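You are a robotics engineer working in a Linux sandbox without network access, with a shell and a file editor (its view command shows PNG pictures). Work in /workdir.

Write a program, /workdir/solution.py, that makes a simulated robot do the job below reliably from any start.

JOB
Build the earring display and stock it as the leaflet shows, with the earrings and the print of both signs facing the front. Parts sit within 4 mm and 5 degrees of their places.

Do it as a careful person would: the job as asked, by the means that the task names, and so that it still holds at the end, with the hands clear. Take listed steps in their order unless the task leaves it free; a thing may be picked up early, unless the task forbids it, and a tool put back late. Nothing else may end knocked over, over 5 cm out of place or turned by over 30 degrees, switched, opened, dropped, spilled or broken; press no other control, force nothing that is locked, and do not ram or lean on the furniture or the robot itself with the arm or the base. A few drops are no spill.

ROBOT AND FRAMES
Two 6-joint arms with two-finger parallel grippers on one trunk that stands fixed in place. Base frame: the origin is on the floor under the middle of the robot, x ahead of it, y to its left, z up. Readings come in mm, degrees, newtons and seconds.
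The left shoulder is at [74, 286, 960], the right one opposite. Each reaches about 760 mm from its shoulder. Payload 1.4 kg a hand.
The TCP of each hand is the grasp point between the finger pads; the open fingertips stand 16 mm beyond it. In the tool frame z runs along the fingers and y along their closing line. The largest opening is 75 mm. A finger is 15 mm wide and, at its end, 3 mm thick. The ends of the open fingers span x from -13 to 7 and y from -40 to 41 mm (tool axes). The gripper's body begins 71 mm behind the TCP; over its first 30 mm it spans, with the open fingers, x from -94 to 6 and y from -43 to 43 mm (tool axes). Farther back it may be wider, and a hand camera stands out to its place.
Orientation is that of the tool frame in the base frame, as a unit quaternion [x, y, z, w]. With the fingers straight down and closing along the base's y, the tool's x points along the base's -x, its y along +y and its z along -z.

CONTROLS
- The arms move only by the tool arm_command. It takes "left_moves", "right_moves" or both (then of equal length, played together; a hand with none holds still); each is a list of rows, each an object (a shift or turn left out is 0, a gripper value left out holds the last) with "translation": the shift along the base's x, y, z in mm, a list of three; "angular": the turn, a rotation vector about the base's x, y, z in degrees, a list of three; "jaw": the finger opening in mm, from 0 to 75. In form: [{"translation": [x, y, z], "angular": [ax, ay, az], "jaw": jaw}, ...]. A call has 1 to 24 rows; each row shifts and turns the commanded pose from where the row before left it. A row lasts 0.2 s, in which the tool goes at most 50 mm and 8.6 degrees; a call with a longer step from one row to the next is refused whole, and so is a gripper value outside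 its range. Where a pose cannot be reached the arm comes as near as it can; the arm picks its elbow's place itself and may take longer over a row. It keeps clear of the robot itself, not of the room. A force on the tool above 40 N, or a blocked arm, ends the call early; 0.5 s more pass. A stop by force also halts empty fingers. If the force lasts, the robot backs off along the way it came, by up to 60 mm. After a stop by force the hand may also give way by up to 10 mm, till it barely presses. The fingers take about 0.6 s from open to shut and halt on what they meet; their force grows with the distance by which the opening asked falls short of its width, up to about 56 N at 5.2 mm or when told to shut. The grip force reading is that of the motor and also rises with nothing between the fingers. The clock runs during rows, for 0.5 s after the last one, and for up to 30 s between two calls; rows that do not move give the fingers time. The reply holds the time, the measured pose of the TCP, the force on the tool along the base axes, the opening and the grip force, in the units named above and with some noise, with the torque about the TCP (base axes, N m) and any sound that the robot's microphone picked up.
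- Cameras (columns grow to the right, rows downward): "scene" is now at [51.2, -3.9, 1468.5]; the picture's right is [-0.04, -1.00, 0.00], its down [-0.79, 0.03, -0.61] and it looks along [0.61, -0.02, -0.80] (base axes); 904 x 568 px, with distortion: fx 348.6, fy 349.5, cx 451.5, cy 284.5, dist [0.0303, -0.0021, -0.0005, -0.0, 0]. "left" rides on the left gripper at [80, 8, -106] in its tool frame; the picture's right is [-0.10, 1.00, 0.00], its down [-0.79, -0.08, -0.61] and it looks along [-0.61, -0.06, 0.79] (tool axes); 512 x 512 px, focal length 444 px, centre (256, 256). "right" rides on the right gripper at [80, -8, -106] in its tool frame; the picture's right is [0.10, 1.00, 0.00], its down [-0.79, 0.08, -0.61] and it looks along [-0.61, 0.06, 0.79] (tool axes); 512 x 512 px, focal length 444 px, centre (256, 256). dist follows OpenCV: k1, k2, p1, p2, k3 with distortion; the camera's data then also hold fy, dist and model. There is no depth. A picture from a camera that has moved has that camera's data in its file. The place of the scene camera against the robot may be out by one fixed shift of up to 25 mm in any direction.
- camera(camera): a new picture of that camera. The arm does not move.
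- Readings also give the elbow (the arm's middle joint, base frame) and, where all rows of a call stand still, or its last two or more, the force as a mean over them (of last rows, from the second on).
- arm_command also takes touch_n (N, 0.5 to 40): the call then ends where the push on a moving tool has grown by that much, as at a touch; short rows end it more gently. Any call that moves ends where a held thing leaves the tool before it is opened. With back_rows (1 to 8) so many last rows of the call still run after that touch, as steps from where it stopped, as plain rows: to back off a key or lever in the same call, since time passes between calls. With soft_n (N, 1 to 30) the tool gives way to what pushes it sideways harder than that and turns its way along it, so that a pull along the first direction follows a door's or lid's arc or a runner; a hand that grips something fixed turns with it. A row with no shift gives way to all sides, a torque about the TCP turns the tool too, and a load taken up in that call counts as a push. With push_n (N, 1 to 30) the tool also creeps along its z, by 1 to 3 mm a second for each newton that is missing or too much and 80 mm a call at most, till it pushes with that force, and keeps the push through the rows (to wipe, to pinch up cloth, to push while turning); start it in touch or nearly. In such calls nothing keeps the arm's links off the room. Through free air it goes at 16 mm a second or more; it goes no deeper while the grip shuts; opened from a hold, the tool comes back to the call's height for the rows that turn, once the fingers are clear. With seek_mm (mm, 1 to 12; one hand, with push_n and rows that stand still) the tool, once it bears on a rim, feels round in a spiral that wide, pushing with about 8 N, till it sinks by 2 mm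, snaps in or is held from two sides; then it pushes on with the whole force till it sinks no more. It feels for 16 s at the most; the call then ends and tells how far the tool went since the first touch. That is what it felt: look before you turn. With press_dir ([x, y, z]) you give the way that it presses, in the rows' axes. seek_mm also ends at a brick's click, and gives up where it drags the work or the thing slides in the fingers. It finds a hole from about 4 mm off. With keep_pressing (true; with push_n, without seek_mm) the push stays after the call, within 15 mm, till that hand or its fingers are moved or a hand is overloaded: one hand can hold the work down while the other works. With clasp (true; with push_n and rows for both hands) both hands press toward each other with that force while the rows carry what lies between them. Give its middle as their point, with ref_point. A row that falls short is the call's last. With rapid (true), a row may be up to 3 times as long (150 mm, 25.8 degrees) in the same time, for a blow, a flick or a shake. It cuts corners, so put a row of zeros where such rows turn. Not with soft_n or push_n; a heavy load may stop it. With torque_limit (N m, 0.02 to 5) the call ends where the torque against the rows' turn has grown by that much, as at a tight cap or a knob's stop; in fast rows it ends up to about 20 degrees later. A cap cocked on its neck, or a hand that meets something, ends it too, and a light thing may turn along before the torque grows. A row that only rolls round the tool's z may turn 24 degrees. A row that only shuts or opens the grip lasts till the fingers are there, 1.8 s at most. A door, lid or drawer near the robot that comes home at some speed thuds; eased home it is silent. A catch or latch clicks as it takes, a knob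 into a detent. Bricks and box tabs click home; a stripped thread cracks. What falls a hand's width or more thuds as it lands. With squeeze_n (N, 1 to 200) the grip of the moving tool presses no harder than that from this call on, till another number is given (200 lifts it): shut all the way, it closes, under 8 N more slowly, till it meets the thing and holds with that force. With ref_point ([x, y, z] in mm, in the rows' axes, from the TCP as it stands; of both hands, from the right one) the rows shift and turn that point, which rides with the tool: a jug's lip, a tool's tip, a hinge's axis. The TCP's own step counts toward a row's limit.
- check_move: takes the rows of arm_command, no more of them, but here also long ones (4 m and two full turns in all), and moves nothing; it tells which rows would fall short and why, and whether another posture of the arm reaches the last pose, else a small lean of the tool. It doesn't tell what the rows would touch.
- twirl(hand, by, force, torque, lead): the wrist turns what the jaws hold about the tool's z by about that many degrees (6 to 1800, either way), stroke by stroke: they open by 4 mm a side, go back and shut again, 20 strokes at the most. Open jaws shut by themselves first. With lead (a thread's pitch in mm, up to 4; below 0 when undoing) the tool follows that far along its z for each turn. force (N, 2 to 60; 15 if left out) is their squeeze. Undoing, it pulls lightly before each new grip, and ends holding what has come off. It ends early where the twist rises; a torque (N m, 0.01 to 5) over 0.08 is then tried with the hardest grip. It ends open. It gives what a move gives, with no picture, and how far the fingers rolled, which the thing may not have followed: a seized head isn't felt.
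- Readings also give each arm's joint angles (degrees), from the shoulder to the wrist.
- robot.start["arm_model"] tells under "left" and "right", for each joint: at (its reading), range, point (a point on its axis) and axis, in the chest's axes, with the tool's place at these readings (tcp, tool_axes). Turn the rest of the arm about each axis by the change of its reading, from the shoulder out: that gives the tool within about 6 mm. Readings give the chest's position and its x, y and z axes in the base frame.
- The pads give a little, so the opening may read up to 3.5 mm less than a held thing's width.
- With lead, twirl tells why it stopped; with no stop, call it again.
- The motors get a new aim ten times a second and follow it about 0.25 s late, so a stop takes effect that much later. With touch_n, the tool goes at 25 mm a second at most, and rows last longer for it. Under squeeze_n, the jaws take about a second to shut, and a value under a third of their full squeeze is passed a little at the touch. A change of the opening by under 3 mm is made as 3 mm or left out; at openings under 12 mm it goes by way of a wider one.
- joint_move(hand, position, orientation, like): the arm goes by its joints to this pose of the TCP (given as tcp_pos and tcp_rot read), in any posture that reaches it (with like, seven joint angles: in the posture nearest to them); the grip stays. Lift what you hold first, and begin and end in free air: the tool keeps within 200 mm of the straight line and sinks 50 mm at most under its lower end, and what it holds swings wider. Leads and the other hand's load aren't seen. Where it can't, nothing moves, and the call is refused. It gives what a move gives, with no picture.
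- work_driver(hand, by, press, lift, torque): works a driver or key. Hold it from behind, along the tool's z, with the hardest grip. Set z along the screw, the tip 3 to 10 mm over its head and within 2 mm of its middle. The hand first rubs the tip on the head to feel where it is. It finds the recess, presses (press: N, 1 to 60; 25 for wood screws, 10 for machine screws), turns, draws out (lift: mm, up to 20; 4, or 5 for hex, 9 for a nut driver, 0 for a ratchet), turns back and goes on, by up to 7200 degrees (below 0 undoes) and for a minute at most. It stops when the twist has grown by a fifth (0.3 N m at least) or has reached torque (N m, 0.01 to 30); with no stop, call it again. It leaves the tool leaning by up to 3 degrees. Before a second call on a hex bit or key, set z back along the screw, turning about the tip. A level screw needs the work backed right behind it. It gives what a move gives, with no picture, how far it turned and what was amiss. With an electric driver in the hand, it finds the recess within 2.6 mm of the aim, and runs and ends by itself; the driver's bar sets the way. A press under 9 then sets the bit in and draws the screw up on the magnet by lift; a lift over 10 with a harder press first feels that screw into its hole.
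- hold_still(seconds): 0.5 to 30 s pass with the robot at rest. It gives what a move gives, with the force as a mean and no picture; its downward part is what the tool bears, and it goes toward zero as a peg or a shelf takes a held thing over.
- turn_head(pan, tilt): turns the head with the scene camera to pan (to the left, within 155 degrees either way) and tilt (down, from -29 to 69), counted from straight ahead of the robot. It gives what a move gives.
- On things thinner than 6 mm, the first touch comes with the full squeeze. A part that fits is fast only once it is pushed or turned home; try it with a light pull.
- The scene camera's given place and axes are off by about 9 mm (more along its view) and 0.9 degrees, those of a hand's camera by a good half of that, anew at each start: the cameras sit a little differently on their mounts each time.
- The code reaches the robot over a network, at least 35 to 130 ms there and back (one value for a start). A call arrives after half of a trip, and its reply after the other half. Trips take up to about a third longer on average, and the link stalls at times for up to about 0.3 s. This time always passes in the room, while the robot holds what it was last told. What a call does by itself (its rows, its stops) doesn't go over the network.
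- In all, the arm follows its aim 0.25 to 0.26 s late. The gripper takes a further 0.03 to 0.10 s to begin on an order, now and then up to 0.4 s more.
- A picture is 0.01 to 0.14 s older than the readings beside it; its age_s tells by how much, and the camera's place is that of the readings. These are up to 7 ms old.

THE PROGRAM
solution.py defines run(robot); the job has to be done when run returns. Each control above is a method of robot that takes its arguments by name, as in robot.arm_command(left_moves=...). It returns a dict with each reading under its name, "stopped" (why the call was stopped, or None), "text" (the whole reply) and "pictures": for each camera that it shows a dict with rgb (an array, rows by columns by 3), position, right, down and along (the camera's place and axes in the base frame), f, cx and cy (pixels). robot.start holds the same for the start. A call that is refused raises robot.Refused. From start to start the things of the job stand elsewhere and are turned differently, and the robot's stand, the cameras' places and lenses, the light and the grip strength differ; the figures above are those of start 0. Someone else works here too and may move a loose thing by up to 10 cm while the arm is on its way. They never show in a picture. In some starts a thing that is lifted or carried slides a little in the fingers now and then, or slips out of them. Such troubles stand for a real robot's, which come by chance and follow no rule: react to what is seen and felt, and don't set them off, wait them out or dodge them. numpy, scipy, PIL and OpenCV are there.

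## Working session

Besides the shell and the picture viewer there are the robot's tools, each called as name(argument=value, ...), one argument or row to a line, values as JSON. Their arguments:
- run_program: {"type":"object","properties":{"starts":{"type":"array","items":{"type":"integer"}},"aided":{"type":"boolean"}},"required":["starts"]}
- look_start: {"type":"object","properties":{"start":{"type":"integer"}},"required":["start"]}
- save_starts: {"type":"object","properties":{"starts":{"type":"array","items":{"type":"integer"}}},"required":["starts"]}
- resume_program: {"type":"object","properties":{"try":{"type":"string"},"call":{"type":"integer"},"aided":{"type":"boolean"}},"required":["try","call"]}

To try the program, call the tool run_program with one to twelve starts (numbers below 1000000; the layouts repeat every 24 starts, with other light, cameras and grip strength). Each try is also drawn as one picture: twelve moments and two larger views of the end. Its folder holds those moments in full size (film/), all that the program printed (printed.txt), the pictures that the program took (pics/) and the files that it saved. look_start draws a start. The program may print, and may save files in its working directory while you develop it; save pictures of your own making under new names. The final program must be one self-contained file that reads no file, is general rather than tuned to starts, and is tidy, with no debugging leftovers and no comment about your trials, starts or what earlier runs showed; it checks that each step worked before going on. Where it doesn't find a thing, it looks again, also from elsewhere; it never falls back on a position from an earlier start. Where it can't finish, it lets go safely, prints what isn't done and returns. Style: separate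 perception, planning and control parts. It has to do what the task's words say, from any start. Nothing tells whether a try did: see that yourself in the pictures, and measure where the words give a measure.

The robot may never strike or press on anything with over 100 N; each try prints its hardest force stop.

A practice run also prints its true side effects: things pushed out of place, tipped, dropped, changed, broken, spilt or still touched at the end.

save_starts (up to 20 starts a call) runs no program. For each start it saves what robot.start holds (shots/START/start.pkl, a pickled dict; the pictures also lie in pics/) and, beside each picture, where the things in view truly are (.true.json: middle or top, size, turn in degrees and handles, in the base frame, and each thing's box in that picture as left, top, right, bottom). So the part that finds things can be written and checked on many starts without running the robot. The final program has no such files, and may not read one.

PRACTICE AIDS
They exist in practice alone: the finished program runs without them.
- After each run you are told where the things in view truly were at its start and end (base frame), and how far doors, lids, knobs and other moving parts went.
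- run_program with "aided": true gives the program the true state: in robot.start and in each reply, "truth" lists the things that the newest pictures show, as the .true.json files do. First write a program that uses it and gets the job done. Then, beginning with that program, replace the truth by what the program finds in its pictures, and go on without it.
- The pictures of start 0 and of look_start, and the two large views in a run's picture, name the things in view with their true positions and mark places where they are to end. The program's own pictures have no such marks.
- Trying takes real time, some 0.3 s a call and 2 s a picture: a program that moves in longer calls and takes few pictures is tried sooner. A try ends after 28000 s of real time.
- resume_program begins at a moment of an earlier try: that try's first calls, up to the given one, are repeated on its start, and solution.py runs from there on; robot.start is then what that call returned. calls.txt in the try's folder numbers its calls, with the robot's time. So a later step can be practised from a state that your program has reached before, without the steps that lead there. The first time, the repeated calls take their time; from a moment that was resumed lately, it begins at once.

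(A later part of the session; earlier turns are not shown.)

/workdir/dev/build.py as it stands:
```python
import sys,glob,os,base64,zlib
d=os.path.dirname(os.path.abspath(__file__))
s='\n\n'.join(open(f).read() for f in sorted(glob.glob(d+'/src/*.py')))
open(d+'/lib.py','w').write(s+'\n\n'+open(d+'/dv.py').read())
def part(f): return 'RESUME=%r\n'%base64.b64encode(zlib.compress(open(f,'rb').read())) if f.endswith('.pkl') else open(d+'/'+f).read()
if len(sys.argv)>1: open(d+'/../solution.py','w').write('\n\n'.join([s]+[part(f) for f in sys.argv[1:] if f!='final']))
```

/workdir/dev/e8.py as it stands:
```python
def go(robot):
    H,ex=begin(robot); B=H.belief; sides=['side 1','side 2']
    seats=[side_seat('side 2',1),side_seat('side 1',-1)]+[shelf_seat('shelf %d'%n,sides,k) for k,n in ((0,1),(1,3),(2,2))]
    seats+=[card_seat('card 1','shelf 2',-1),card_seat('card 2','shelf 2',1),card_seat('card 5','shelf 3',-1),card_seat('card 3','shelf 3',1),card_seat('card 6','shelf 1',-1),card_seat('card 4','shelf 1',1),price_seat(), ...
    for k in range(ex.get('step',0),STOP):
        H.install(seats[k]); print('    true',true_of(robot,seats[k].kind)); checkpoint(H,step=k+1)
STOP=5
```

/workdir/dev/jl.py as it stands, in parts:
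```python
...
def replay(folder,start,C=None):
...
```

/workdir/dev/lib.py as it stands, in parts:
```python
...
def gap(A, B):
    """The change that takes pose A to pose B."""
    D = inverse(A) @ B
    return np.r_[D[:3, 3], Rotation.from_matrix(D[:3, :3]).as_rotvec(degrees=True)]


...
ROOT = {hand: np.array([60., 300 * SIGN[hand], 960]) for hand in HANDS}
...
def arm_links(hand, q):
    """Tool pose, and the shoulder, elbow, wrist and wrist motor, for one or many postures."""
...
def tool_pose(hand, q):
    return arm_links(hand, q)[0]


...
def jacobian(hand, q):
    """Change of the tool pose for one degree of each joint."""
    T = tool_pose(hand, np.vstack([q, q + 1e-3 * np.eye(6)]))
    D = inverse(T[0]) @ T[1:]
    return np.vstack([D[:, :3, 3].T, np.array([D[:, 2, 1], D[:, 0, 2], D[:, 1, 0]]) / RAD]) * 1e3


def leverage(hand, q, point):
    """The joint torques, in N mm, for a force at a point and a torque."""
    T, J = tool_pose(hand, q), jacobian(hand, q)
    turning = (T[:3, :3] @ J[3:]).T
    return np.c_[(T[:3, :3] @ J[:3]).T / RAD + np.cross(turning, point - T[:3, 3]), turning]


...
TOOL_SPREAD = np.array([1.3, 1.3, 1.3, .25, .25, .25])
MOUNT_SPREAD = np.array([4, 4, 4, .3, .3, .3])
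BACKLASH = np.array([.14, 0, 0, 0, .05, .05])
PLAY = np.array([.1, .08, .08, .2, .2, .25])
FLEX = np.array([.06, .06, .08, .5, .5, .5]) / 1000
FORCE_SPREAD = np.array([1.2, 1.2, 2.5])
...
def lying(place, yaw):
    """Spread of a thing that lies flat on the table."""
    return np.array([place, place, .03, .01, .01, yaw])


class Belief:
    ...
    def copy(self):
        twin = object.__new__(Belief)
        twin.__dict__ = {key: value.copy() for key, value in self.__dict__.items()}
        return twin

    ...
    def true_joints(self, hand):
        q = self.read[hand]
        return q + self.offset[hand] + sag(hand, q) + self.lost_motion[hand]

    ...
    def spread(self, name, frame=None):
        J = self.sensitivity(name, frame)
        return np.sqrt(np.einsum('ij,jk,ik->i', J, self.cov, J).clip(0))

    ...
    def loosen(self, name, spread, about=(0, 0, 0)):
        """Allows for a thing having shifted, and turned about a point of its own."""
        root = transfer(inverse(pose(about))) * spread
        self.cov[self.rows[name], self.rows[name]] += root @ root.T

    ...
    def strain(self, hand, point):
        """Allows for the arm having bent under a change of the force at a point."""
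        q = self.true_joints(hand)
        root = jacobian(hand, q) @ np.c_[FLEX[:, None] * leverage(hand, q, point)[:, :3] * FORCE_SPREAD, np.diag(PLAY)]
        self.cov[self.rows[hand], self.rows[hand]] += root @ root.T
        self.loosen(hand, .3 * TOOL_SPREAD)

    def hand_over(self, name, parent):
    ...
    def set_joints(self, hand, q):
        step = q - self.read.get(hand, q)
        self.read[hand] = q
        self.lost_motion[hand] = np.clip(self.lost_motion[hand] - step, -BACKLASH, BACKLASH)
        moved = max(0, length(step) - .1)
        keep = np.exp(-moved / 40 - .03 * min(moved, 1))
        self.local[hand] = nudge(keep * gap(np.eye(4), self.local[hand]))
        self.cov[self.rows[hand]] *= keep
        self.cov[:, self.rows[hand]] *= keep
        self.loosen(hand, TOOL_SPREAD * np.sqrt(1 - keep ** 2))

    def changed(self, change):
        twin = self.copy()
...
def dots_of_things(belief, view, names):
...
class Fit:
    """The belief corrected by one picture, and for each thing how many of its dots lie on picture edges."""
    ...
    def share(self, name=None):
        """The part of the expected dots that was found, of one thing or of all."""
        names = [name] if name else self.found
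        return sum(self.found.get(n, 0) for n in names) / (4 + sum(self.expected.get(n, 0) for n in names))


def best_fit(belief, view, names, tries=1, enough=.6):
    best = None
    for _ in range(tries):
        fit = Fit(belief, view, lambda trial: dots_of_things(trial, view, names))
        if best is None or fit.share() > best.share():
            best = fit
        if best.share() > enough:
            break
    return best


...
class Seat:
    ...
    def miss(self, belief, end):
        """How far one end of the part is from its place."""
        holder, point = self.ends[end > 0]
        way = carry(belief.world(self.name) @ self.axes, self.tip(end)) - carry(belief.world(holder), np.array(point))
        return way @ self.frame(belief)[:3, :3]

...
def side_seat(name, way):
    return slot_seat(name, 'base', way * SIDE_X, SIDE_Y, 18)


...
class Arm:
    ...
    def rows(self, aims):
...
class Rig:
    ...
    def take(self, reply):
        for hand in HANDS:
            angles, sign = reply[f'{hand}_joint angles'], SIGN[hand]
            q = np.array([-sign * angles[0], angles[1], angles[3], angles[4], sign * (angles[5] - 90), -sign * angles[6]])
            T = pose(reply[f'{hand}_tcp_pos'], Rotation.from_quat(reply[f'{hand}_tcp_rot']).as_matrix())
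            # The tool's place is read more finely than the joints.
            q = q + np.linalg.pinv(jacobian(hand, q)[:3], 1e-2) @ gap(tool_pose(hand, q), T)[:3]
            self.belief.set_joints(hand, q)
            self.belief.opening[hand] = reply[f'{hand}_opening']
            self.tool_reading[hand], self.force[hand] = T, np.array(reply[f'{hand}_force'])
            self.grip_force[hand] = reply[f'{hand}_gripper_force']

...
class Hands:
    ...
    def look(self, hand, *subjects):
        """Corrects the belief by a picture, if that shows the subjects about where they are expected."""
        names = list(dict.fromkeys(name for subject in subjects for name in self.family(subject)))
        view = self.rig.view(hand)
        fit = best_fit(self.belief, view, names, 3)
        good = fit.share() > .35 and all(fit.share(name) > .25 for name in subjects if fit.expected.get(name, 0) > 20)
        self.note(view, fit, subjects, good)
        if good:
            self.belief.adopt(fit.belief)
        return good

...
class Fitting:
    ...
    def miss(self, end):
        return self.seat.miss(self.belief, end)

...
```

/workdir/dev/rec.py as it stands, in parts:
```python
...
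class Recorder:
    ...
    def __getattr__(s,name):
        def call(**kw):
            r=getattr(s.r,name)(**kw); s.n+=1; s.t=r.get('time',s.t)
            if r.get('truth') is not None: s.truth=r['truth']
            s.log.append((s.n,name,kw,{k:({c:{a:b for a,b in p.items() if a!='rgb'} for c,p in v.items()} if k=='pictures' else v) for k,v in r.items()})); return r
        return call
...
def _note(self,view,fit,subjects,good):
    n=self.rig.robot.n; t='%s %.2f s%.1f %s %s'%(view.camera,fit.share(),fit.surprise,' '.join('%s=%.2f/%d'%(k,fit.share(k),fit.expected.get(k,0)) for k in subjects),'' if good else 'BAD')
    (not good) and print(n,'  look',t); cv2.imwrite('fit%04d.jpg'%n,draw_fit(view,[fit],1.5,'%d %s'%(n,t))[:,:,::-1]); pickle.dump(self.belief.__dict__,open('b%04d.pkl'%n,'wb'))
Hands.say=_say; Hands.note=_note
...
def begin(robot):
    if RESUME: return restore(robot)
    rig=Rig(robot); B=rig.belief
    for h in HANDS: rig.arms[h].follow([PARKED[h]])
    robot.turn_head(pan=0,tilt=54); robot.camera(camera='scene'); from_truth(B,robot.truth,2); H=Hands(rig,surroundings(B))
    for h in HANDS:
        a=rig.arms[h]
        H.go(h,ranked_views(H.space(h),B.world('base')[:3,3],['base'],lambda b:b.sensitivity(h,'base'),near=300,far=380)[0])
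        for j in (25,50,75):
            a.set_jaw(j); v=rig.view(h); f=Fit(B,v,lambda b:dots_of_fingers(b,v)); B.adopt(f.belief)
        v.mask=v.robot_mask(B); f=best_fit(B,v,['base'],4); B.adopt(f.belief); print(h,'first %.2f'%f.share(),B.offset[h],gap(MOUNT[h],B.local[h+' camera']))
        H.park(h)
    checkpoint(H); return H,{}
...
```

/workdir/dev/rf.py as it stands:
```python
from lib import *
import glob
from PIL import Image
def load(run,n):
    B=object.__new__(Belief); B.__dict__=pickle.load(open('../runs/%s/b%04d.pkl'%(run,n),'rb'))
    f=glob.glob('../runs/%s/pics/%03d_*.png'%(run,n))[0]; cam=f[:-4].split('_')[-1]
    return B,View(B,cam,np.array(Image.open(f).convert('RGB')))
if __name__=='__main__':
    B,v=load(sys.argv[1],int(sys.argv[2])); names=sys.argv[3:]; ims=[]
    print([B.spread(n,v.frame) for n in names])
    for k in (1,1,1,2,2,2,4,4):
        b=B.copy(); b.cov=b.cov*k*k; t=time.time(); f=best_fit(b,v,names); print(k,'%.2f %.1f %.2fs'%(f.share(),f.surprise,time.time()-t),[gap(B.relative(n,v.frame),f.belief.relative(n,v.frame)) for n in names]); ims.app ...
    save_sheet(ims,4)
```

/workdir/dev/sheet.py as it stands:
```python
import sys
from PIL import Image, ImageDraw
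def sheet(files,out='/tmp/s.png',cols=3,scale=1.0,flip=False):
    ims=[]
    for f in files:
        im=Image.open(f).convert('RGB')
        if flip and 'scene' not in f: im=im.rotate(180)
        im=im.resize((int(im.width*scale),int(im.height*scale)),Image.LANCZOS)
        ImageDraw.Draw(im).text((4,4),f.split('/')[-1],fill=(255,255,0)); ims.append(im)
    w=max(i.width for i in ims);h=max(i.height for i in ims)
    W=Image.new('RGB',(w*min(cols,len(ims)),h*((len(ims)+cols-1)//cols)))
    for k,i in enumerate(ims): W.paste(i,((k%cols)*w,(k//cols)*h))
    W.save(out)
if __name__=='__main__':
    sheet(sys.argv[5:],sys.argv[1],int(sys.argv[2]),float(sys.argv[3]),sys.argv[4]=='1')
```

```bash
cd /workdir/dev; cp ../runs/015_start13/pics/079_left.png ../runs/015_start13/raw0062_left.png
python3 - <<'E'
s=open('rf.py').read(); s=s.replace("'../runs/%s/pics/%03d_*.png'","'../runs/%s/raw%04d_*.png'"); open('rf.py','w').write(s)
s=open('rec.py').read()
s=s.replace("            s.log.append(","            for c,p in r.get('pictures',{}).items(): cv2.imwrite('raw%04d_%s.png'%(s.n,c),np.ascontiguousarray(p['rgb'][:,:,::-1]))\n            s.log.append(")
s=s.replace("pickle.dump(self.belief.__dict__,open('b%04d.pkl'%n,'wb'))","pickle.dump(dict(self.belief.__dict__,cov=self.belief.cov.astype(np.float32)),open('b%04d.pkl'%n,'wb')); pickle.dump((subjects,list(fit.expected),fit.share()),open('n%04d.pkl'%n,'wb'))")
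open('rec.py','w').write(s)
E
python3 rf.py 015_start13 62 'side 1' 'side rest'; df -h /workdir | tail -1
```

```text
[array([0.63, 0.71, 0.59, 0.16, 0.13, 0.14]), array([0.63, 0.69, 0.6 , 0.15, 0.14, 0.16])]
1 0.29 1.9 0.05s [array([-0.69, -0.58, -0.67, -0.01,  0.02,  0.02]), array([-0.69, -0.6 , -0.68, -0.02,  0.04,  0.01])]
1 0.29 1.9 0.04s [array([-0.69, -0.57, -0.67, -0.01,  0.02,  0.02]), array([-0.69, -0.59, -0.68, -0.02,  0.04,  0.01])]
1 0.29 1.9 0.04s [array([-0.69, -0.57, -0.67, -0.01,  0.02,  0.02]), array([-0.68, -0.6 , -0.68, -0.02,  0.04,  0.01])]
2 0.76 2.9 0.04s [array([-2.97, -0.98, -0.58, -0.05, -0.09,  0.1 ]), array([-3.13, -0.83, -0.52, -0.06,  0.01, -0.01])]
2 0.75 3.0 0.04s [array([-2.97, -0.99, -0.58, -0.05, -0.09,  0.1 ]), array([-3.13, -0.83, -0.52, -0.05,  0.01, -0.01])]
2 0.75 3.0 0.04s [array([-2.97, -0.99, -0.58, -0.05, -0.09,  0.09]), array([-3.13, -0.83, -0.52, -0.06,  0.01, -0.01])]
4 0.77 1.7 0.05s [array([-2.83, -0.79, -0.6 ,  0.01, -0.17,  0.04]), array([-3.18, -0.84, -0.54, -0.04,  0.05, -0.1 ])]
4 0.77 1.7 0.05s [array([-2.84, -0.81, -0.6 ,  0.02, -0.16,  0.04]), array([-3.19, -0.82, -0.54, -0.04,  0.05, -0.1 ])]
/dev/vda        252G  2.5G   79G   4% /
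```

```bash
cd /workdir/dev; ls ../runs/015_start13/*.pkl; cp ../runs/015_start13/pics/076_left.png ../runs/015_start13/raw0059_left.png; python3 rf.py 015_start13 59 'side 1' 'side rest'; python3 jl.py 015_start13 13 57 64 ../runs/013_start13/ck0056.pkl | head -5
```

```text
../runs/015_start13/b0059.pkl
../runs/015_start13/b0062.pkl
../runs/015_start13/log.pkl
[array([2.71, 2.98, 1.52, 0.3 , 0.3 , 0.87]), array([2.71, 2.93, 1.53, 0.29, 0.29, 0.87])]
1 0.73 2.6 0.05s [array([ 1.74, -2.29, -3.  ,  0.04,  0.07, -0.36]), array([ 1.66, -2.39, -3.07,  0.03,  0.14, -0.42])]
1 0.73 2.6 0.05s [array([ 1.74, -2.29, -3.  ,  0.04,  0.07, -0.36]), array([ 1.66, -2.37, -3.08,  0.03,  0.14, -0.42])]
1 0.73 2.6 0.04s [array([ 1.74, -2.29, -3.  ,  0.04,  0.07, -0.36]), array([ 1.67, -2.38, -3.08,  0.03,  0.14, -0.42])]
2 0.75 1.7 0.05s [array([ 1.79, -2.37, -2.98,  0.02,  0.04, -0.38]), array([ 1.61, -2.27, -3.07,  0.  ,  0.2 , -0.53])]
2 0.75 1.7 0.05s [array([ 1.78, -2.36, -2.99,  0.03,  0.04, -0.38]), array([ 1.62, -2.27, -3.08,  0.  ,  0.21, -0.52])]
2 0.75 1.7 0.06s [array([ 1.79, -2.37, -2.98,  0.02,  0.04, -0.38]), array([ 1.61, -2.27, -3.07,  0.  ,  0.2 , -0.52])]
4 0.78 1.2 0.11s [array([ 1.9 , -2.37, -2.98,  0.03, -0.04, -0.45]), array([ 1.56, -2.15, -3.07, -0.04,  0.23, -0.63])]
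4 0.77 1.5 0.11s [array([ 1.95, -1.43, -3.11,  0.28, -0.03, -0.4 ]), array([ 1.57, -2.2 , -3.2 ,  0.09,  0.23, -0.62])]
58 l 23 dcmd [ 52.99 -12.53  14.8    0.24 -61.06  57.53] dq [ 53.  -14.6  15.1   0.7 -60.9  57.5] trail [-0.35  0.72 -0.04 -0.9   0.35 -0.45] 78.5 [661.5, 199.1, 852.8]
60 l 2 dcmd [-0.25  1.47 -1.15 -1.67 -0.05  1.17] dq [-0.3  1.3 -0.6 -2.   0.1  0.2] trail [-0.3   0.9  -0.59 -0.57  0.21  0.52] 79.6 [668.2, 196.2, 847.8]
61 l 1 dcmd [ 0.85 -0.06  0.9   1.15  0.1   0.01] dq [ 0.4  0.1 -0.1  0.3  0.   0.2] trail [0.15 0.74 0.42 0.28 0.3  0.33] 80.3 [668.3, 200.1, 846.9]
{'left': (array([ -6.65,  56.64,  61.62,  20.18, -12.8 ,  15.23]), array([ -6.8,  55.9,  61.2,  19.9, -13.1,  14.9]))}
```

```bash
cd /workdir/dev; python3 - <<'E'
p='src/c_belief.py'; s=open(p).read()
s=s.replace('''        self.loosen(hand, TOOL_SPREAD * np.sqrt(1 - keep ** 2))
''','''        self.loosen(hand, TOOL_SPREAD * np.sqrt(1 - keep ** 2))
        self.loosen_joints(hand, np.diag(keep * np.minimum(np.abs(step), PLAY)))
''')
s=s.replace('''        q = self.true_joints(hand)
        root = jacobian(hand, q) @ np.c_[FLEX[:, None] * leverage(hand, q, point)[:, :3] * FORCE_SPREAD, np.diag(PLAY)]
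        self.cov[self.rows[hand], self.rows[hand]] += root @ root.T
        self.loosen(hand, .3 * TOOL_SPREAD)
''','''        bending = FLEX[:, None] * leverage(hand, self.true_joints(hand), point)[:, :3] * FORCE_SPREAD
        self.loosen_joints(hand, np.c_[bending, np.diag(PLAY)])
        self.loosen(hand, .3 * TOOL_SPREAD)

    def loosen_joints(self, hand, changes):
        root = jacobian(hand, self.true_joints(hand)) @ changes
        self.cov[self.rows[hand], self.rows[hand]] += root @ root.T
''')
s=s.replace("BACKLASH = np.array([.14, 0, 0, 0, .05, .05])","BACKLASH = np.array([.1, 0, 0, 0, .05, .05])").replace("PLAY = np.array([.1, .08, .08, .2, .2, .25])","PLAY = np.array([.13, .07, .07, .15, .15, .2])")
open(p,'w').write(s)
p='src/d_vision.py'; s=open(p).read()
a=s.index('def best_fit(')
s=s[:a]+'''def best_fit(belief, view, names, loose=()):
    """Fits the named things; if they match poorly, the loose poses are given more and more freedom."""
    best = None
    for freedom in (0, 1, 2.5, 2.5):
        trial = belief.copy()
        for name in loose:
            trial.loosen(name, freedom * (lying(1.5, .6) if belief.parent[name] == 'table' else TOOL_SPREAD))
        fit = Fit(trial, view, lambda guess: dots_of_things(guess, view, names))
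        if best is None or fit.merit() > best.merit() + .04:
            best = fit
        if best.merit() > .6:
            break
    return best
'''
s=s.replace('''

def best_fit(''','''
    def merit(self):
        shares = [self.share(name) for name in self.found if self.expected[name] > 20]
        return (2 * self.share() + min(shares, default=self.share())) / 3


def best_fit(''')
open(p,'w').write(s)
p='src/h_skills.py'; s=open(p).read()
s=s.replace("fit = best_fit(self.belief, view, names, 3)","fit = best_fit(self.belief, view, names, {hand, *subjects})")
open(p,'w').write(s)
s=open('rec.py').read().replace("best_fit(B,v,['base'],4)","best_fit(B,v,['base'])"); open('rec.py','w').write(s)
E
python3 build.py dv.py rec.py ../runs/013_start13/ck0056.pkl e8.py; python3 -c "
import lib"
```

```text
(no output)
```

resume_program(
  try="013_start13",
  call=56,
  aided=true,
)

```text
start 13: the program crashed; ended at 235 s after 158 calls; force stops 0; side effects: ed shelf is still touched; picture: runs/016_start13/film.png
truly, at the start (base frame, mm): display base middle [489.0, -98.0, 750.0], turned -89.0 degrees; stepped side middle [671.0, 199.0, 851.0], turned -116.0 degrees; stepped side middle [636.0, 127.0, 851.0], turned -116.0 degrees; display shelf middle [332.0, 155.0, 746.0], turned -98.0 degrees; display shelf middle [480.0, 220.0, 746.0], turned -78.0 degrees; display shelf middle [344.0, -65.0, 746.0], turned -93.0 degrees; pink earring card middle [444.0, -361.0, 774.0], turned -91.0 degrees; teal earring card middle [375.0, -273.0, 774.0], turned -91.0 degrees; white earring card middle [442.0, -448.0, 774.0], turned -91.0 degrees; pink earring card middle [372.0, -447.0, 774.0], turned -91.0 degrees; teal earring card middle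 [445.0, -274.0, 774.0], turned -91.0 degrees; white earring card middle [374.0, -360.0, 774.0], turned -91.0 degrees; header sign middle [585.0, -363.0, 766.0], turned -91.0 degrees; price sign middle [515.0, -362.0, 765.0], turned -91.0 degrees; card rest middle [480.0, -362.0, 749.0], turned -91.0 degrees
truly, at the end (base frame, mm): display base middle [489.0, -98.0, 750.0], turned -89.0 degrees; stepped side middle [504.0, -10.0, 856.0], turned -89.0 degrees; stepped side middle [508.0, -181.0, 856.0], turned -89.0 degrees; display shelf middle [454.0, -97.0, 788.0], turned -89.0 degrees; display shelf middle [480.0, 220.0, 746.0], turned -78.0 degrees; display shelf middle [344.0, -65.0, 746.0], turned -93.0 degrees; teal earring card middle [375.0, -273.0, 774.0], turned -91.0 degrees; pink earring card middle [372.0, -447.0, 774.0], turned -91.0 degrees; teal earring card middle [445.0, -274.0, 774.0], turned -91.0 degrees; header sign middle [585.0, -363.0, 766.0], turned -91.0 degrees; card rest middle [480.0, -362.0, 749.0], turned -91.0 degrees; slotted rest middle [650.0, 164.0, 747.0], turned -116.0 degrees; earring display leaflet middle [798.0, -168.0, 873.0], turned -86.0 degrees
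] [-5.6,3.2,-2.] lean [-3.7,-1.2]
163     sweep [1.5,-1.1,7.9] [4.9,1.2,14.2] [-3.7,2.2,-0.7] lean [-0.8,1.5]
166   look left 0.41 s3.0 shelf 1=0.24/220 side 1=0.39/98 side 2=0.57/43 BAD
166     sweep [1.9,-0.7,9.6] [5.1,1.2,13.5] [-3.8,1.3,-0.6] lean [-0.7,1.5]
169   look left 0.40 s2.8 shelf 1=0.24/222 side 1=0.35/101 side 2=0.58/42 BAD
169     sweep [1.2,-0.7,10.1] [4.4,1.3,13.8] [-3.8,1.3,-0.6] lean [-0.7,1.5]
173     hover [4.,0.2,7.6] [6.2,4.5,19.6] [-4.1,4.1,-1.3] lean [-0.4,1.7]
176   look left 0.41 s2.5 shelf 1=0.25/220 side 1=0.39/97 side 2=0.62/41 BAD
176     land [3.6,0.4,8.2] [5.4,3.4,12.4] [-3.7,1.4,-1.] lean [-0.4,1.7]
179     sweep [6.8,-1.1,8.2] [3.7,0.6,13.7] [-3.6,1.9,-0.5] lean [-0.7,1.6]
182     sweep [7.8,8.4,4.4] [4.,9.3,10.5] [-3.3,2.,-0.2] lean [-0.8,2.1]
186     hover [3.8,2.9,4.9] [2.5,3.2,17.3] [-1.8,4.2,-0.] lean [-0.5,2.1]
189     land [4.4,2.6,4.] [3.4,3.8,10.] [-3.1,2.,-0.3] lean [-0.2,2.3]
192     sweep [4.1,4.4,0.] [0.9,3.4,8.8] [-2.1,3.,0.4] lean [-0.4,1.6]
195     sweep [2.1,2.,2.9] [1.2,4.1,8.9] [-3.3,2.,-0.6] lean [-0.6,1.4]
198     sweep [2.1,1.9,3.1] [1.6,3.6,9.] [-3.7,2.,-0.5] lean [-0.1,1.7]
202     hover [1.6,1.1,4.3] [2.4,3.5,17.5] [-3.9,4.5,-0.7] lean [-0.1,1.8]
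205     land [1.7,1.,4.3] [2.3,3.2,9.3] [-3.6,1.7,-0.7] lean [2.1,3.7]
208     sweep [0.7,0.8,3.5] [2.,4.,8.8] [-3.6,1.8,-1.] lean [-0.7,1.4]
211     sweep [0.6,0.6,2.3] [1.8,4.2,8.9] [-4.,2.3,-1.1] lean [-1.,1.2]
214     sweep [0.7,0.9,1.8] [1.5,4.2,8.8] [-3.9,2.4,-1.] lean [-1.2,0.8]
Traceback (most recent call last):
  File "solution.py", line 1556, in run
    try: go(robot)
         ~~^^^^^^^
  File "solution.py", line 1568, in go
    H.install(seats[k]); print('    true',true_of(robot,seats[k].kind)); checkpoint(H,step=k+1)
    ~~~~~~~~~^^^^^^^^^^
  File "solution.py", line 1331, in install
    Fitting(self, hand, seat).run()
    ~~~~~~~~~~~~~~~~~~~~~~~~~~~~~^^
  File "solution.py", line 1406, in run
    self.catch(second, lambda place: seat.slanted(second, place, 0, seat.depth / 2 - 1, seat.roll))
    ~~~~~~~~~~^^^^^^^^^^^^^^^^^^^^^^^^^^^^^^^^^^^^^^^^^^^^^^^^^^^^^^^^^^^^^^^^^^^^^^^^^^^^^^^^^^^^^
  File "solution.py", line 1449, in catch
    raise Setback(f'the {seat.name} does not catch')
<run_path>.Setback: the shelf 1 does not catch
```

```bash
cd /workdir/runs/016_start13; head -48 printed.txt | cut -c1-150; ls fit* | tr '\n' ' ' | cut -c1-900
```

```text
56 INSTALL side 1 left 1.57 -1 [0.,15.4,70.3] [-0.,0.6,-0.8]
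67 closed 5.80 49.70 [-1.8,0.3,-0.8,-0.2,-0.2,-0.1]
70 held 5.80 [-1.7,-0.,-1.1,-0.2,-0.6,-0.2]
74     high [5.9,4.6,21.6] [4.9,3.8,38.4] [0.4,-6.7,-0.3] lean [2.7]
77     hover [4.8,3.4,18.6] [3.8,2.3,35.4] [0.3,-6.7,-0.4] lean [2.7]
80     land [5.9,1.1,8.6] [5.5,2.,19.3] [-0.1,-4.3,0.3] lean [2.5]
83     sink [4.3,-2.5,8.4] [3.6,-4.7,22.5] [0.2,-5.6,-0.9] lean [2.4]
86     level [9.,-10.,14.3] [9.,-7.9,13.8] [-1.3,0.2,0.8] lean [2.3]
89     hover [3.4,-4.,14.7] [2.7,-2.1,28.4] [-0.6,-5.4,0.7] lean [2.5]
92     land [8.8,-0.2,11.5] [7.7,-0.3,29.4] [-0.6,-7.2,-0.1] lean [2.5]
95     sweep [4.7,0.4,4.4] [3.8,0.2,20.1] [0.3,-6.2,-0.1] lean [2.5]
98     sink [1.7,0.5,-0.] [0.9,-0.6,15.2] [0.3,-6.1,-0.4] lean [2.5]
101     level [1.6,3.9,-10.7] [1.6,2.9,-8.6] [1.2,-0.8,-0.4] lean [2.4]
106     DONE [1.8,4.4,-14.3] [1.8,3.,-12.8] [0.7,-0.6,-0.6]
    true [([505.0, -12.0, 856.0], -89.0, 0), ([507.0, -187.0, 856.0], -89.0, 3)]
checkpoint 106 t=121 2
106 INSTALL shelf 1 right 2.58 1 [4.1,0.,18.1] [-0.3,-0.,-1.]
119 closed 35.30 50.10 [-2.8,-1.5,-1.,-0.1,-0.6,0.1]
122 held 35.30 [-1.6,0.1,-0.6,0.1,-0.5,-0.]
126     high [-1.8,-1.7,33.9] [6.6,5.,52.1] [-7.5,6.3,-1.8] lean [0.6,3.4]
129     hover [0.6,0.4,18.7] [9.5,2.7,37.6] [-2.8,6.4,-0.6] lean [0.3,3.5]
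132     land [1.9,1.,12.9] [10.2,-0.7,33.5] [-3.7,6.9,0.8] lean [0.4,2.7]
135     sweep [-1.4,-1.,11.] [5.6,-0.9,27.1] [-3.9,5.4,0.1] lean [0.8,1.1]
138     sweep [-0.4,-2.1,9.] [7.2,-1.9,30.] [-4.1,7.1,0.2] lean [-0.2,-1.]
141     hover [-3.5,-2.3,8.2] [3.5,-0.6,27.7] [-4.4,6.6,-0.3] lean [-1.6,-2.2]
144   look left 0.37 s2.4 shelf 1=0.16/227 side 1=0.32/107 side 2=0.54/49 BAD
144     land [-2.1,-1.5,12.6] [3.9,-2.,18.9] [-4.5,2.1,0.3] lean [-1.6,-2.2]
147   look left 0.37 s3.0 shelf 1=0.17/231 side 1=0.26/107 side 2=0.57/46 BAD
147     sweep [-1.,-1.3,13.8] [4.9,0.7,18.1] [-4.1,1.5,-0.6] lean [-2.3,-2.7]
150   look left 0.39 s2.8 shelf 1=0.17/228 side 1=0.31/105 side 2=0.59/47 BAD
150     sweep [-1.3,-1.3,13.4] [4.5,-0.5,17.5] [-3.8,1.4,-0.2] lean [-2.2,-2.7]
153   look left 0.37 s2.6 shelf 1=0.18/229 side 1=0.28/103 side 2=0.38/45 BAD
153     sweep [-0.5,-0.8,13.4] [5.3,1.,17.1] [-3.8,1.3,-0.6] lean [-2.5,-3.]
157   look left 0.38 s3.9 shelf 1=0.22/217 side 1=0.22/117 side 2=0.54/52 BAD
157     hover [5.,0.8,11.6] [10.3,2.6,24.9] [-4.2,4.5,-0.4] lean [-2.1,-2.1]
160     land [0.2,-0.7,14.8] [5.7,5.6,24.] [-5.6,3.2,-2.] lean [-3.7,-1.2]
163     sweep [1.5,-1.1,7.9] [4.9,1.2,14.2] [-3.7,2.2,-0.7] lean [-0.8,1.5]
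166   look left 0.41 s3.0 shelf 1=0.24/220 side 1=0.39/98 side 2=0.57/43 BAD
166     sweep [1.9,-0.7,9.6] [5.1,1.2,13.5] [-3.8,1.3,-0.6] lean [-0.7,1.5]
169   look left 0.40 s2.8 shelf 1=0.24/222 side 1=0.35/101 side 2=0.58/42 BAD
169     sweep [1.2,-0.7,10.1] [4.4,1.3,13.8] [-3.8,1.3,-0.6] lean [-0.7,1.5]
173     hover [4.,0.2,7.6] [6.2,4.5,19.6] [-4.1,4.1,-1.3] lean [-0.4,1.7]
176   look left 0.41 s2.5 shelf 1=0.25/220 side 1=0.39/97 side 2=0.62/41 BAD
176     land [3.6,0.4,8.2] [5.4,3.4,12.4] [-3.7,1.4,-1.] lean [-0.4,1.7]
179     sweep [6.8,-1.1,8.2] [3.7,0.6,13.7] [-3.6,1.9,-0.5] lean [-0.7,1.6]
182     sweep [7.8,8.4,4.4] [4.,9.3,10.5] [-3.3,2.,-0.2] lean [-0.8,2.1]
186     hover [3.8,2.9,4.9] [2.5,3.2,17.3] [-1.8,4.2,-0.] lean [-0.5,2.1]
189     land [4.4,2.6,4.] [3.4,3.8,10.] [-3.1,2.,-0.3] lean [-0.2,2.3]
fit0059.jpg fit0064.jpg fit0066.jpg fit0070.jpg fit0073.jpg fit0074.jpg fit0076.jpg fit0077.jpg fit0079.jpg fit0080.jpg fit0082.jpg fit0083.jpg fit0085.jpg fit0086.jpg fit0088.jpg fit0089.jpg fit0091.jpg fit0092.jpg fit0094.jpg fit0095.jpg fit0097.jpg fit0098.jpg fit0100.jpg fit0101.jpg fit0105.jpg fit0106.jpg fit0111.jpg fit0116.jpg fit0118.jpg fit0122.jpg fit0125.jpg fit0126.jpg fit0128.jpg fit0129.jpg fit0131.jpg fit0132.jpg fit0134.jpg fit0135.jpg fit0137.jpg fit0138.jpg fit0140.jpg fit0141.jpg fit0143.jpg fit0144.jpg fit0146.jpg fit0147.jpg fit0149.jpg fit0150.jpg fit0152.jpg fit0153.jpg fit0156.jpg fit0157.jpg fit0159.jpg fit0160.jpg fit0162.jpg fit0163.jpg fit0165.jpg fit0166.jpg fit0168.jpg fit0169.jpg fit0172.jpg fit0173.jpg fit0175.jpg fit0176.jpg fit0178.jpg fit0179.jpg fit0181.jpg fit0182.jpg fit0185.jpg fit0186.jpg fit0188.jpg fit0189.jpg fit0191.jpg fit0192.jpg fit0194.jpg 
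```

```bash
cd /workdir/runs/016_start13; python3 ../../dev/sheet.py /tmp/s.png 3 0.75 0 fit0076.jpg fit0079.jpg fit0100.jpg fit0077.jpg fit0080.jpg fit0101.jpg
```

```text
(no output)
```

View /tmp/s.png

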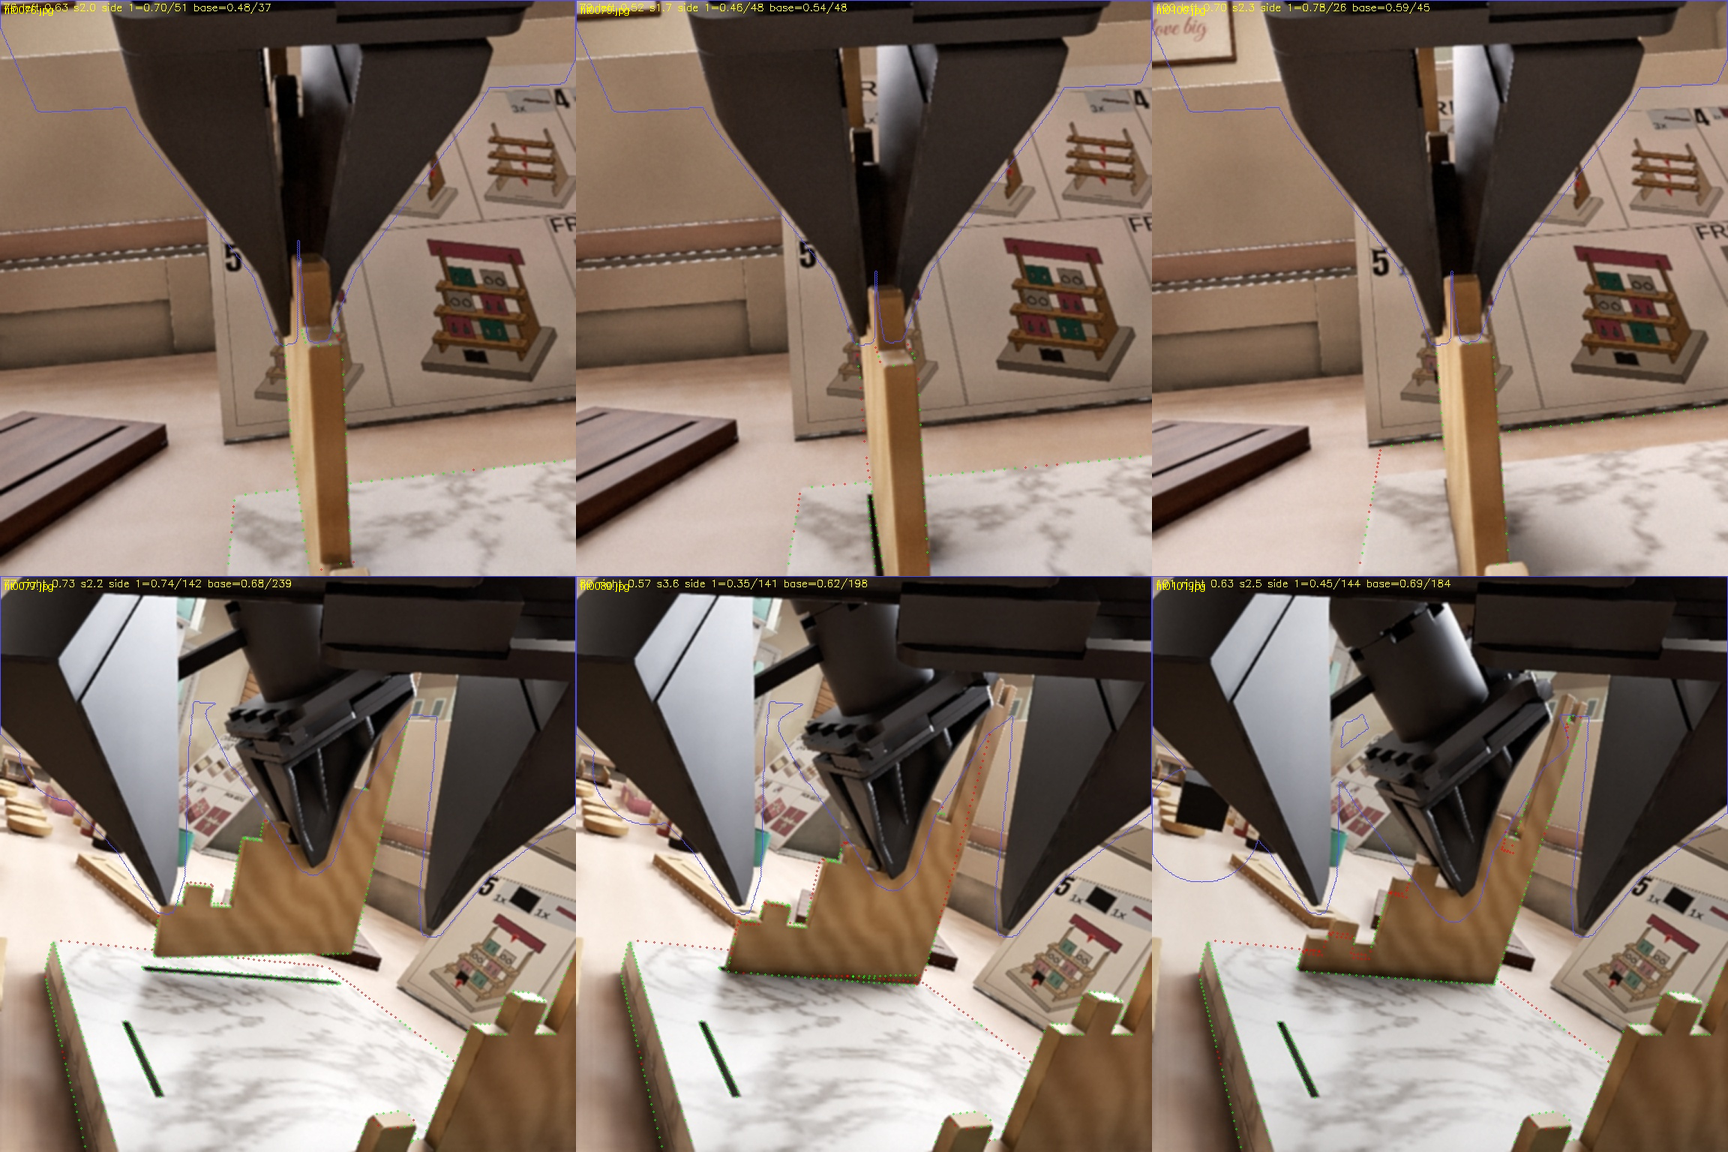

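```bash
cd /workdir/dev; cat > m7.py <<'E'
from jl import *
def rows(folder,start,ck=None):
    C={h:v['command'] for h,v in pickle.load(open(ck,'rb'))['arms'].items()} if ck else None
    last={}
    for n,h,k,c,q,r in replay(folder,start,C):
        if h in last and k>=4 and r[h+'_gripper_force']>-1: yield n,h,k,c,q,c-last[h][0],r
        last[h]=c,q
for a in (('011_start13',13),('013_start13',13,'../runs/011_start13/ck0020.pkl'),('016_start13',13,'../runs/013_start13/ck0056.pkl')):
    for n,h,k,c,q,d,r in rows(*a):
        if k>=7 and np.abs(d).max()>8:
            T,sh,el,wr,_=arm_links(h,q); R=lambda p:np.hypot(*(p-ROOT[h])[:2])
            print(n,h[0],'%2d'%k,'d',d.round(0),'trail',c-q,'r %.0f %.0f %.0f'%(R(el),R(wr),R(T[:3,3])),'dz %.1f'%(T[2,3]-tool_pose(h,c)[2,3]),r[h+'_opening'])
E
python3 m7.py; python3 - <<'E'
import sys,os; sys.path.insert(0,'/workdir/dev'); os.chdir('/workdir/dev')
from lib import *
for n in (73,74,76):
    B=object.__new__(Belief); B.__dict__=pickle.load(open('../runs/016_start13/b%04d.pkl'%n,'rb')); s=side_seat('side 1',-1); print(n,s.miss(B,-1),s.miss(B,1),B.spread('side 1','base'),gap(np.eye(4),B.local['left']))
d=pickle.load(open('../runs/016_start13/ck0106.pkl','rb')); print({h:a['lead'] for h,a in d['arms'].items()})
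E
```

```text
5 l 19 d [-78.  35.   1. -54. -19.  18.] trail [-0.46  0.5  -0.16 -0.69 -0.36  0.51] r 126 347 426 dz 1.5 74.9
12 l 19 d [ 78. -35.  -2.  52.  17. -18.] trail [ 0.3  -0.6   0.46  0.22  0.16 -0.19] r 26 224 241 dz -0.1 74.9
13 r 12 d [ 35.  18.  13. -41.  15. -27.] trail [ 0.39  0.59  0.25 -0.31  0.4  -0.17] r 12 249 304 dz 3.7 74.9
20 r 12 d [-36. -18. -14.  42. -15.  30.] trail [-0.16 -0.41 -0.63  0.27 -0.51  0.47] r 64 184 189 dz -3.9 74.9
22 l 23 d [-57.  57. -11. -94. -19.  11.] trail [-0.21  1.05 -0.7  -0.64 -0.75 -0.29] r 208 408 596 dz 3.4 22.3
33 l 24 d [-38.  15. -48.  53.  46. -31.] trail [-0.19  0.46 -0.18 -1.16  0.87 -0.29] r 249 501 632 dz 0.4 5.4
35 r  9 d [  1.  43. -15. -22.  36. -28.] trail [ 0.18  0.68 -0.36 -0.85  0.84 -0.29] r 124 367 360 dz 1.7 74.9
22 l 24 d [-67.  53.  -4. -99. -10.   6.] trail [-0.41  0.99 -0.78 -0.35  0.44 -0.16] r 195 383 578 dz 3.3 22.3
33 l 22 d [-44.  26. -50.  35.  61. -39.] trail [ 0.31  0.81 -0.14 -0.78 -0.07  0.54] r 263 510 658 dz 6.2 5.4
49 l 12 d [  2.   7. -15.  17.  -6.  -6.] trail [ 0.32  1.23  0.47  1.13 -1.11 -0.68] r 275 525 660 dz 20.4 5.4
58 l 24 d [ 53. -13.  14.   0. -61.  59.] trail [-0.45  1.02 -0.78 -0.3   0.66  0.36] r 234 481 613 dz 5.0 22.3
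71 l 14 d [-35. -19.  36. -16.  42. -47.] trail [-0.35  0.58 -0.82 -0.46  0.61 -0.32] r 187 421 554 dz -1.4 5.8
72 r  9 d [ 36.  -6.   4. -24. -16.  61.] trail [ 0.25 -0.71  0.35 -0.42 -0.21  0.46] r 60 281 412 dz -3.4 74.9
87 l 12 d [  3.   6. -11.  11.  -6.  -2.] trail [ 0.43  1.25  0.36 -0.09 -1.08 -0.62] r 212 446 561 dz 14.3 5.8
90 l  8 d [ -3.  -6.  11. -12.   7.   2.] trail [-0.37 -0.32  0.64 -0.13  1.22  0.23] r 197 419 554 dz -0.2 5.8
93 l 12 d [  3.   6. -10.  11.  -6.  -2.] trail [ 0.46  1.22  0.46 -0.15 -1.1  -0.41] r 212 444 561 dz 14.6 5.8
96 l  8 d [ -3.  -6.  11. -12.   7.   2.] trail [-0.4  -0.53  0.83 -0.25  1.23  0.25] r 197 418 554 dz -1.4 5.8
99 l 12 d [  3.   6. -10.  11.  -6.  -2.] trail [ 0.45  1.12  0.55 -0.04 -1.2  -0.63] r 211 443 561 dz 14.5 5.8
58 l 23 d [ 53. -13.  15.   0. -61.  58.] trail [-0.41  0.72  0.36 -0.6   0.66 -0.45] r 235 481 612 dz 8.7 22.3
71 l 14 d [-34. -21.  36. -16.  42. -47.] trail [-0.4  -1.45  0.4  -0.78  0.67 -0.32] r 190 423 553 dz -13.2 5.8
99 l 12 d [ 3.  5. -7. 10. -5. -3.] trail [ 0.28  1.08 -0.3   0.8  -0.51 -0.72] r 194 409 553 dz 10.4 5.4
108 l 24 d [ 86. -41.   8.  61. -32.  30.] trail [ 0.45 -0.62  0.32  0.78 -0.53  0.57] r 8 244 281 dz -0.7 22.3
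110 r 17 d [ 40.  56. -86.  61. -13.  13.] trail [ 0.35  1.07 -0.8   0.49 -0.41  0.24] r 248 494 526 dz 5.9 51.8
123 r 15 d [-34. -20.  25.   6.  12. -42.] trail [-0.21 -1.09  0.14 -0.33  0.7  -0.18] r 197 438 445 dz -7.7 35.3
124 l 22 d [-104.   24.   24.  -83.   18.  -32.] trail [-0.42  0.38  0.39 -0.29  0.39 -0.35] r 81 271 431 dz 4.1 22.3
73 [ 2.63  3.39 27.9 ] [ 1.82  2.84 43.08] [1.66 1.97 1.51 0.78 0.33 0.34] [-0.22 -0.12 -0.1   0.01 -0.01 -0.01]
74 [ 3.2   3.5  24.17] [ 2.35  3.46 39.82] [0.59 2.2  1.54 0.73 0.32 0.44] [ 0.49  0.01  0.08 -0.01  0.05  0.03]
76 [ 3.91  3.06 17.47] [ 2.92  2.38 34.26] [1.35 1.15 0.84 0.24 0.28 0.32] [ 1.01  0.56  1.88  0.19 -0.25 -0.01]
{'left': {1: array([ 0.2 ,  0.49,  0.46, -0.11,  0.92,  0.55]), -1: array([-0.45, -1.34, -0.36, -1.18,  0.03, -0.4 ])}, 'right': {1: array([0.43, 0.71, 0.27, 0.38, 0.46, 0.61]), -1: array([-0.22, -0.55, -0.6 , -0.4 , -0.42, -0.15])}}
```

```bash
cd /workdir/runs/016_start13; python3 ../../dev/sheet.py /tmp/s.png 3 0.75 0 fit0118.jpg fit0131.jpg fit0137.jpg fit0132.jpg fit0138.jpg fit0214.jpg
```

```text
(no output)
```

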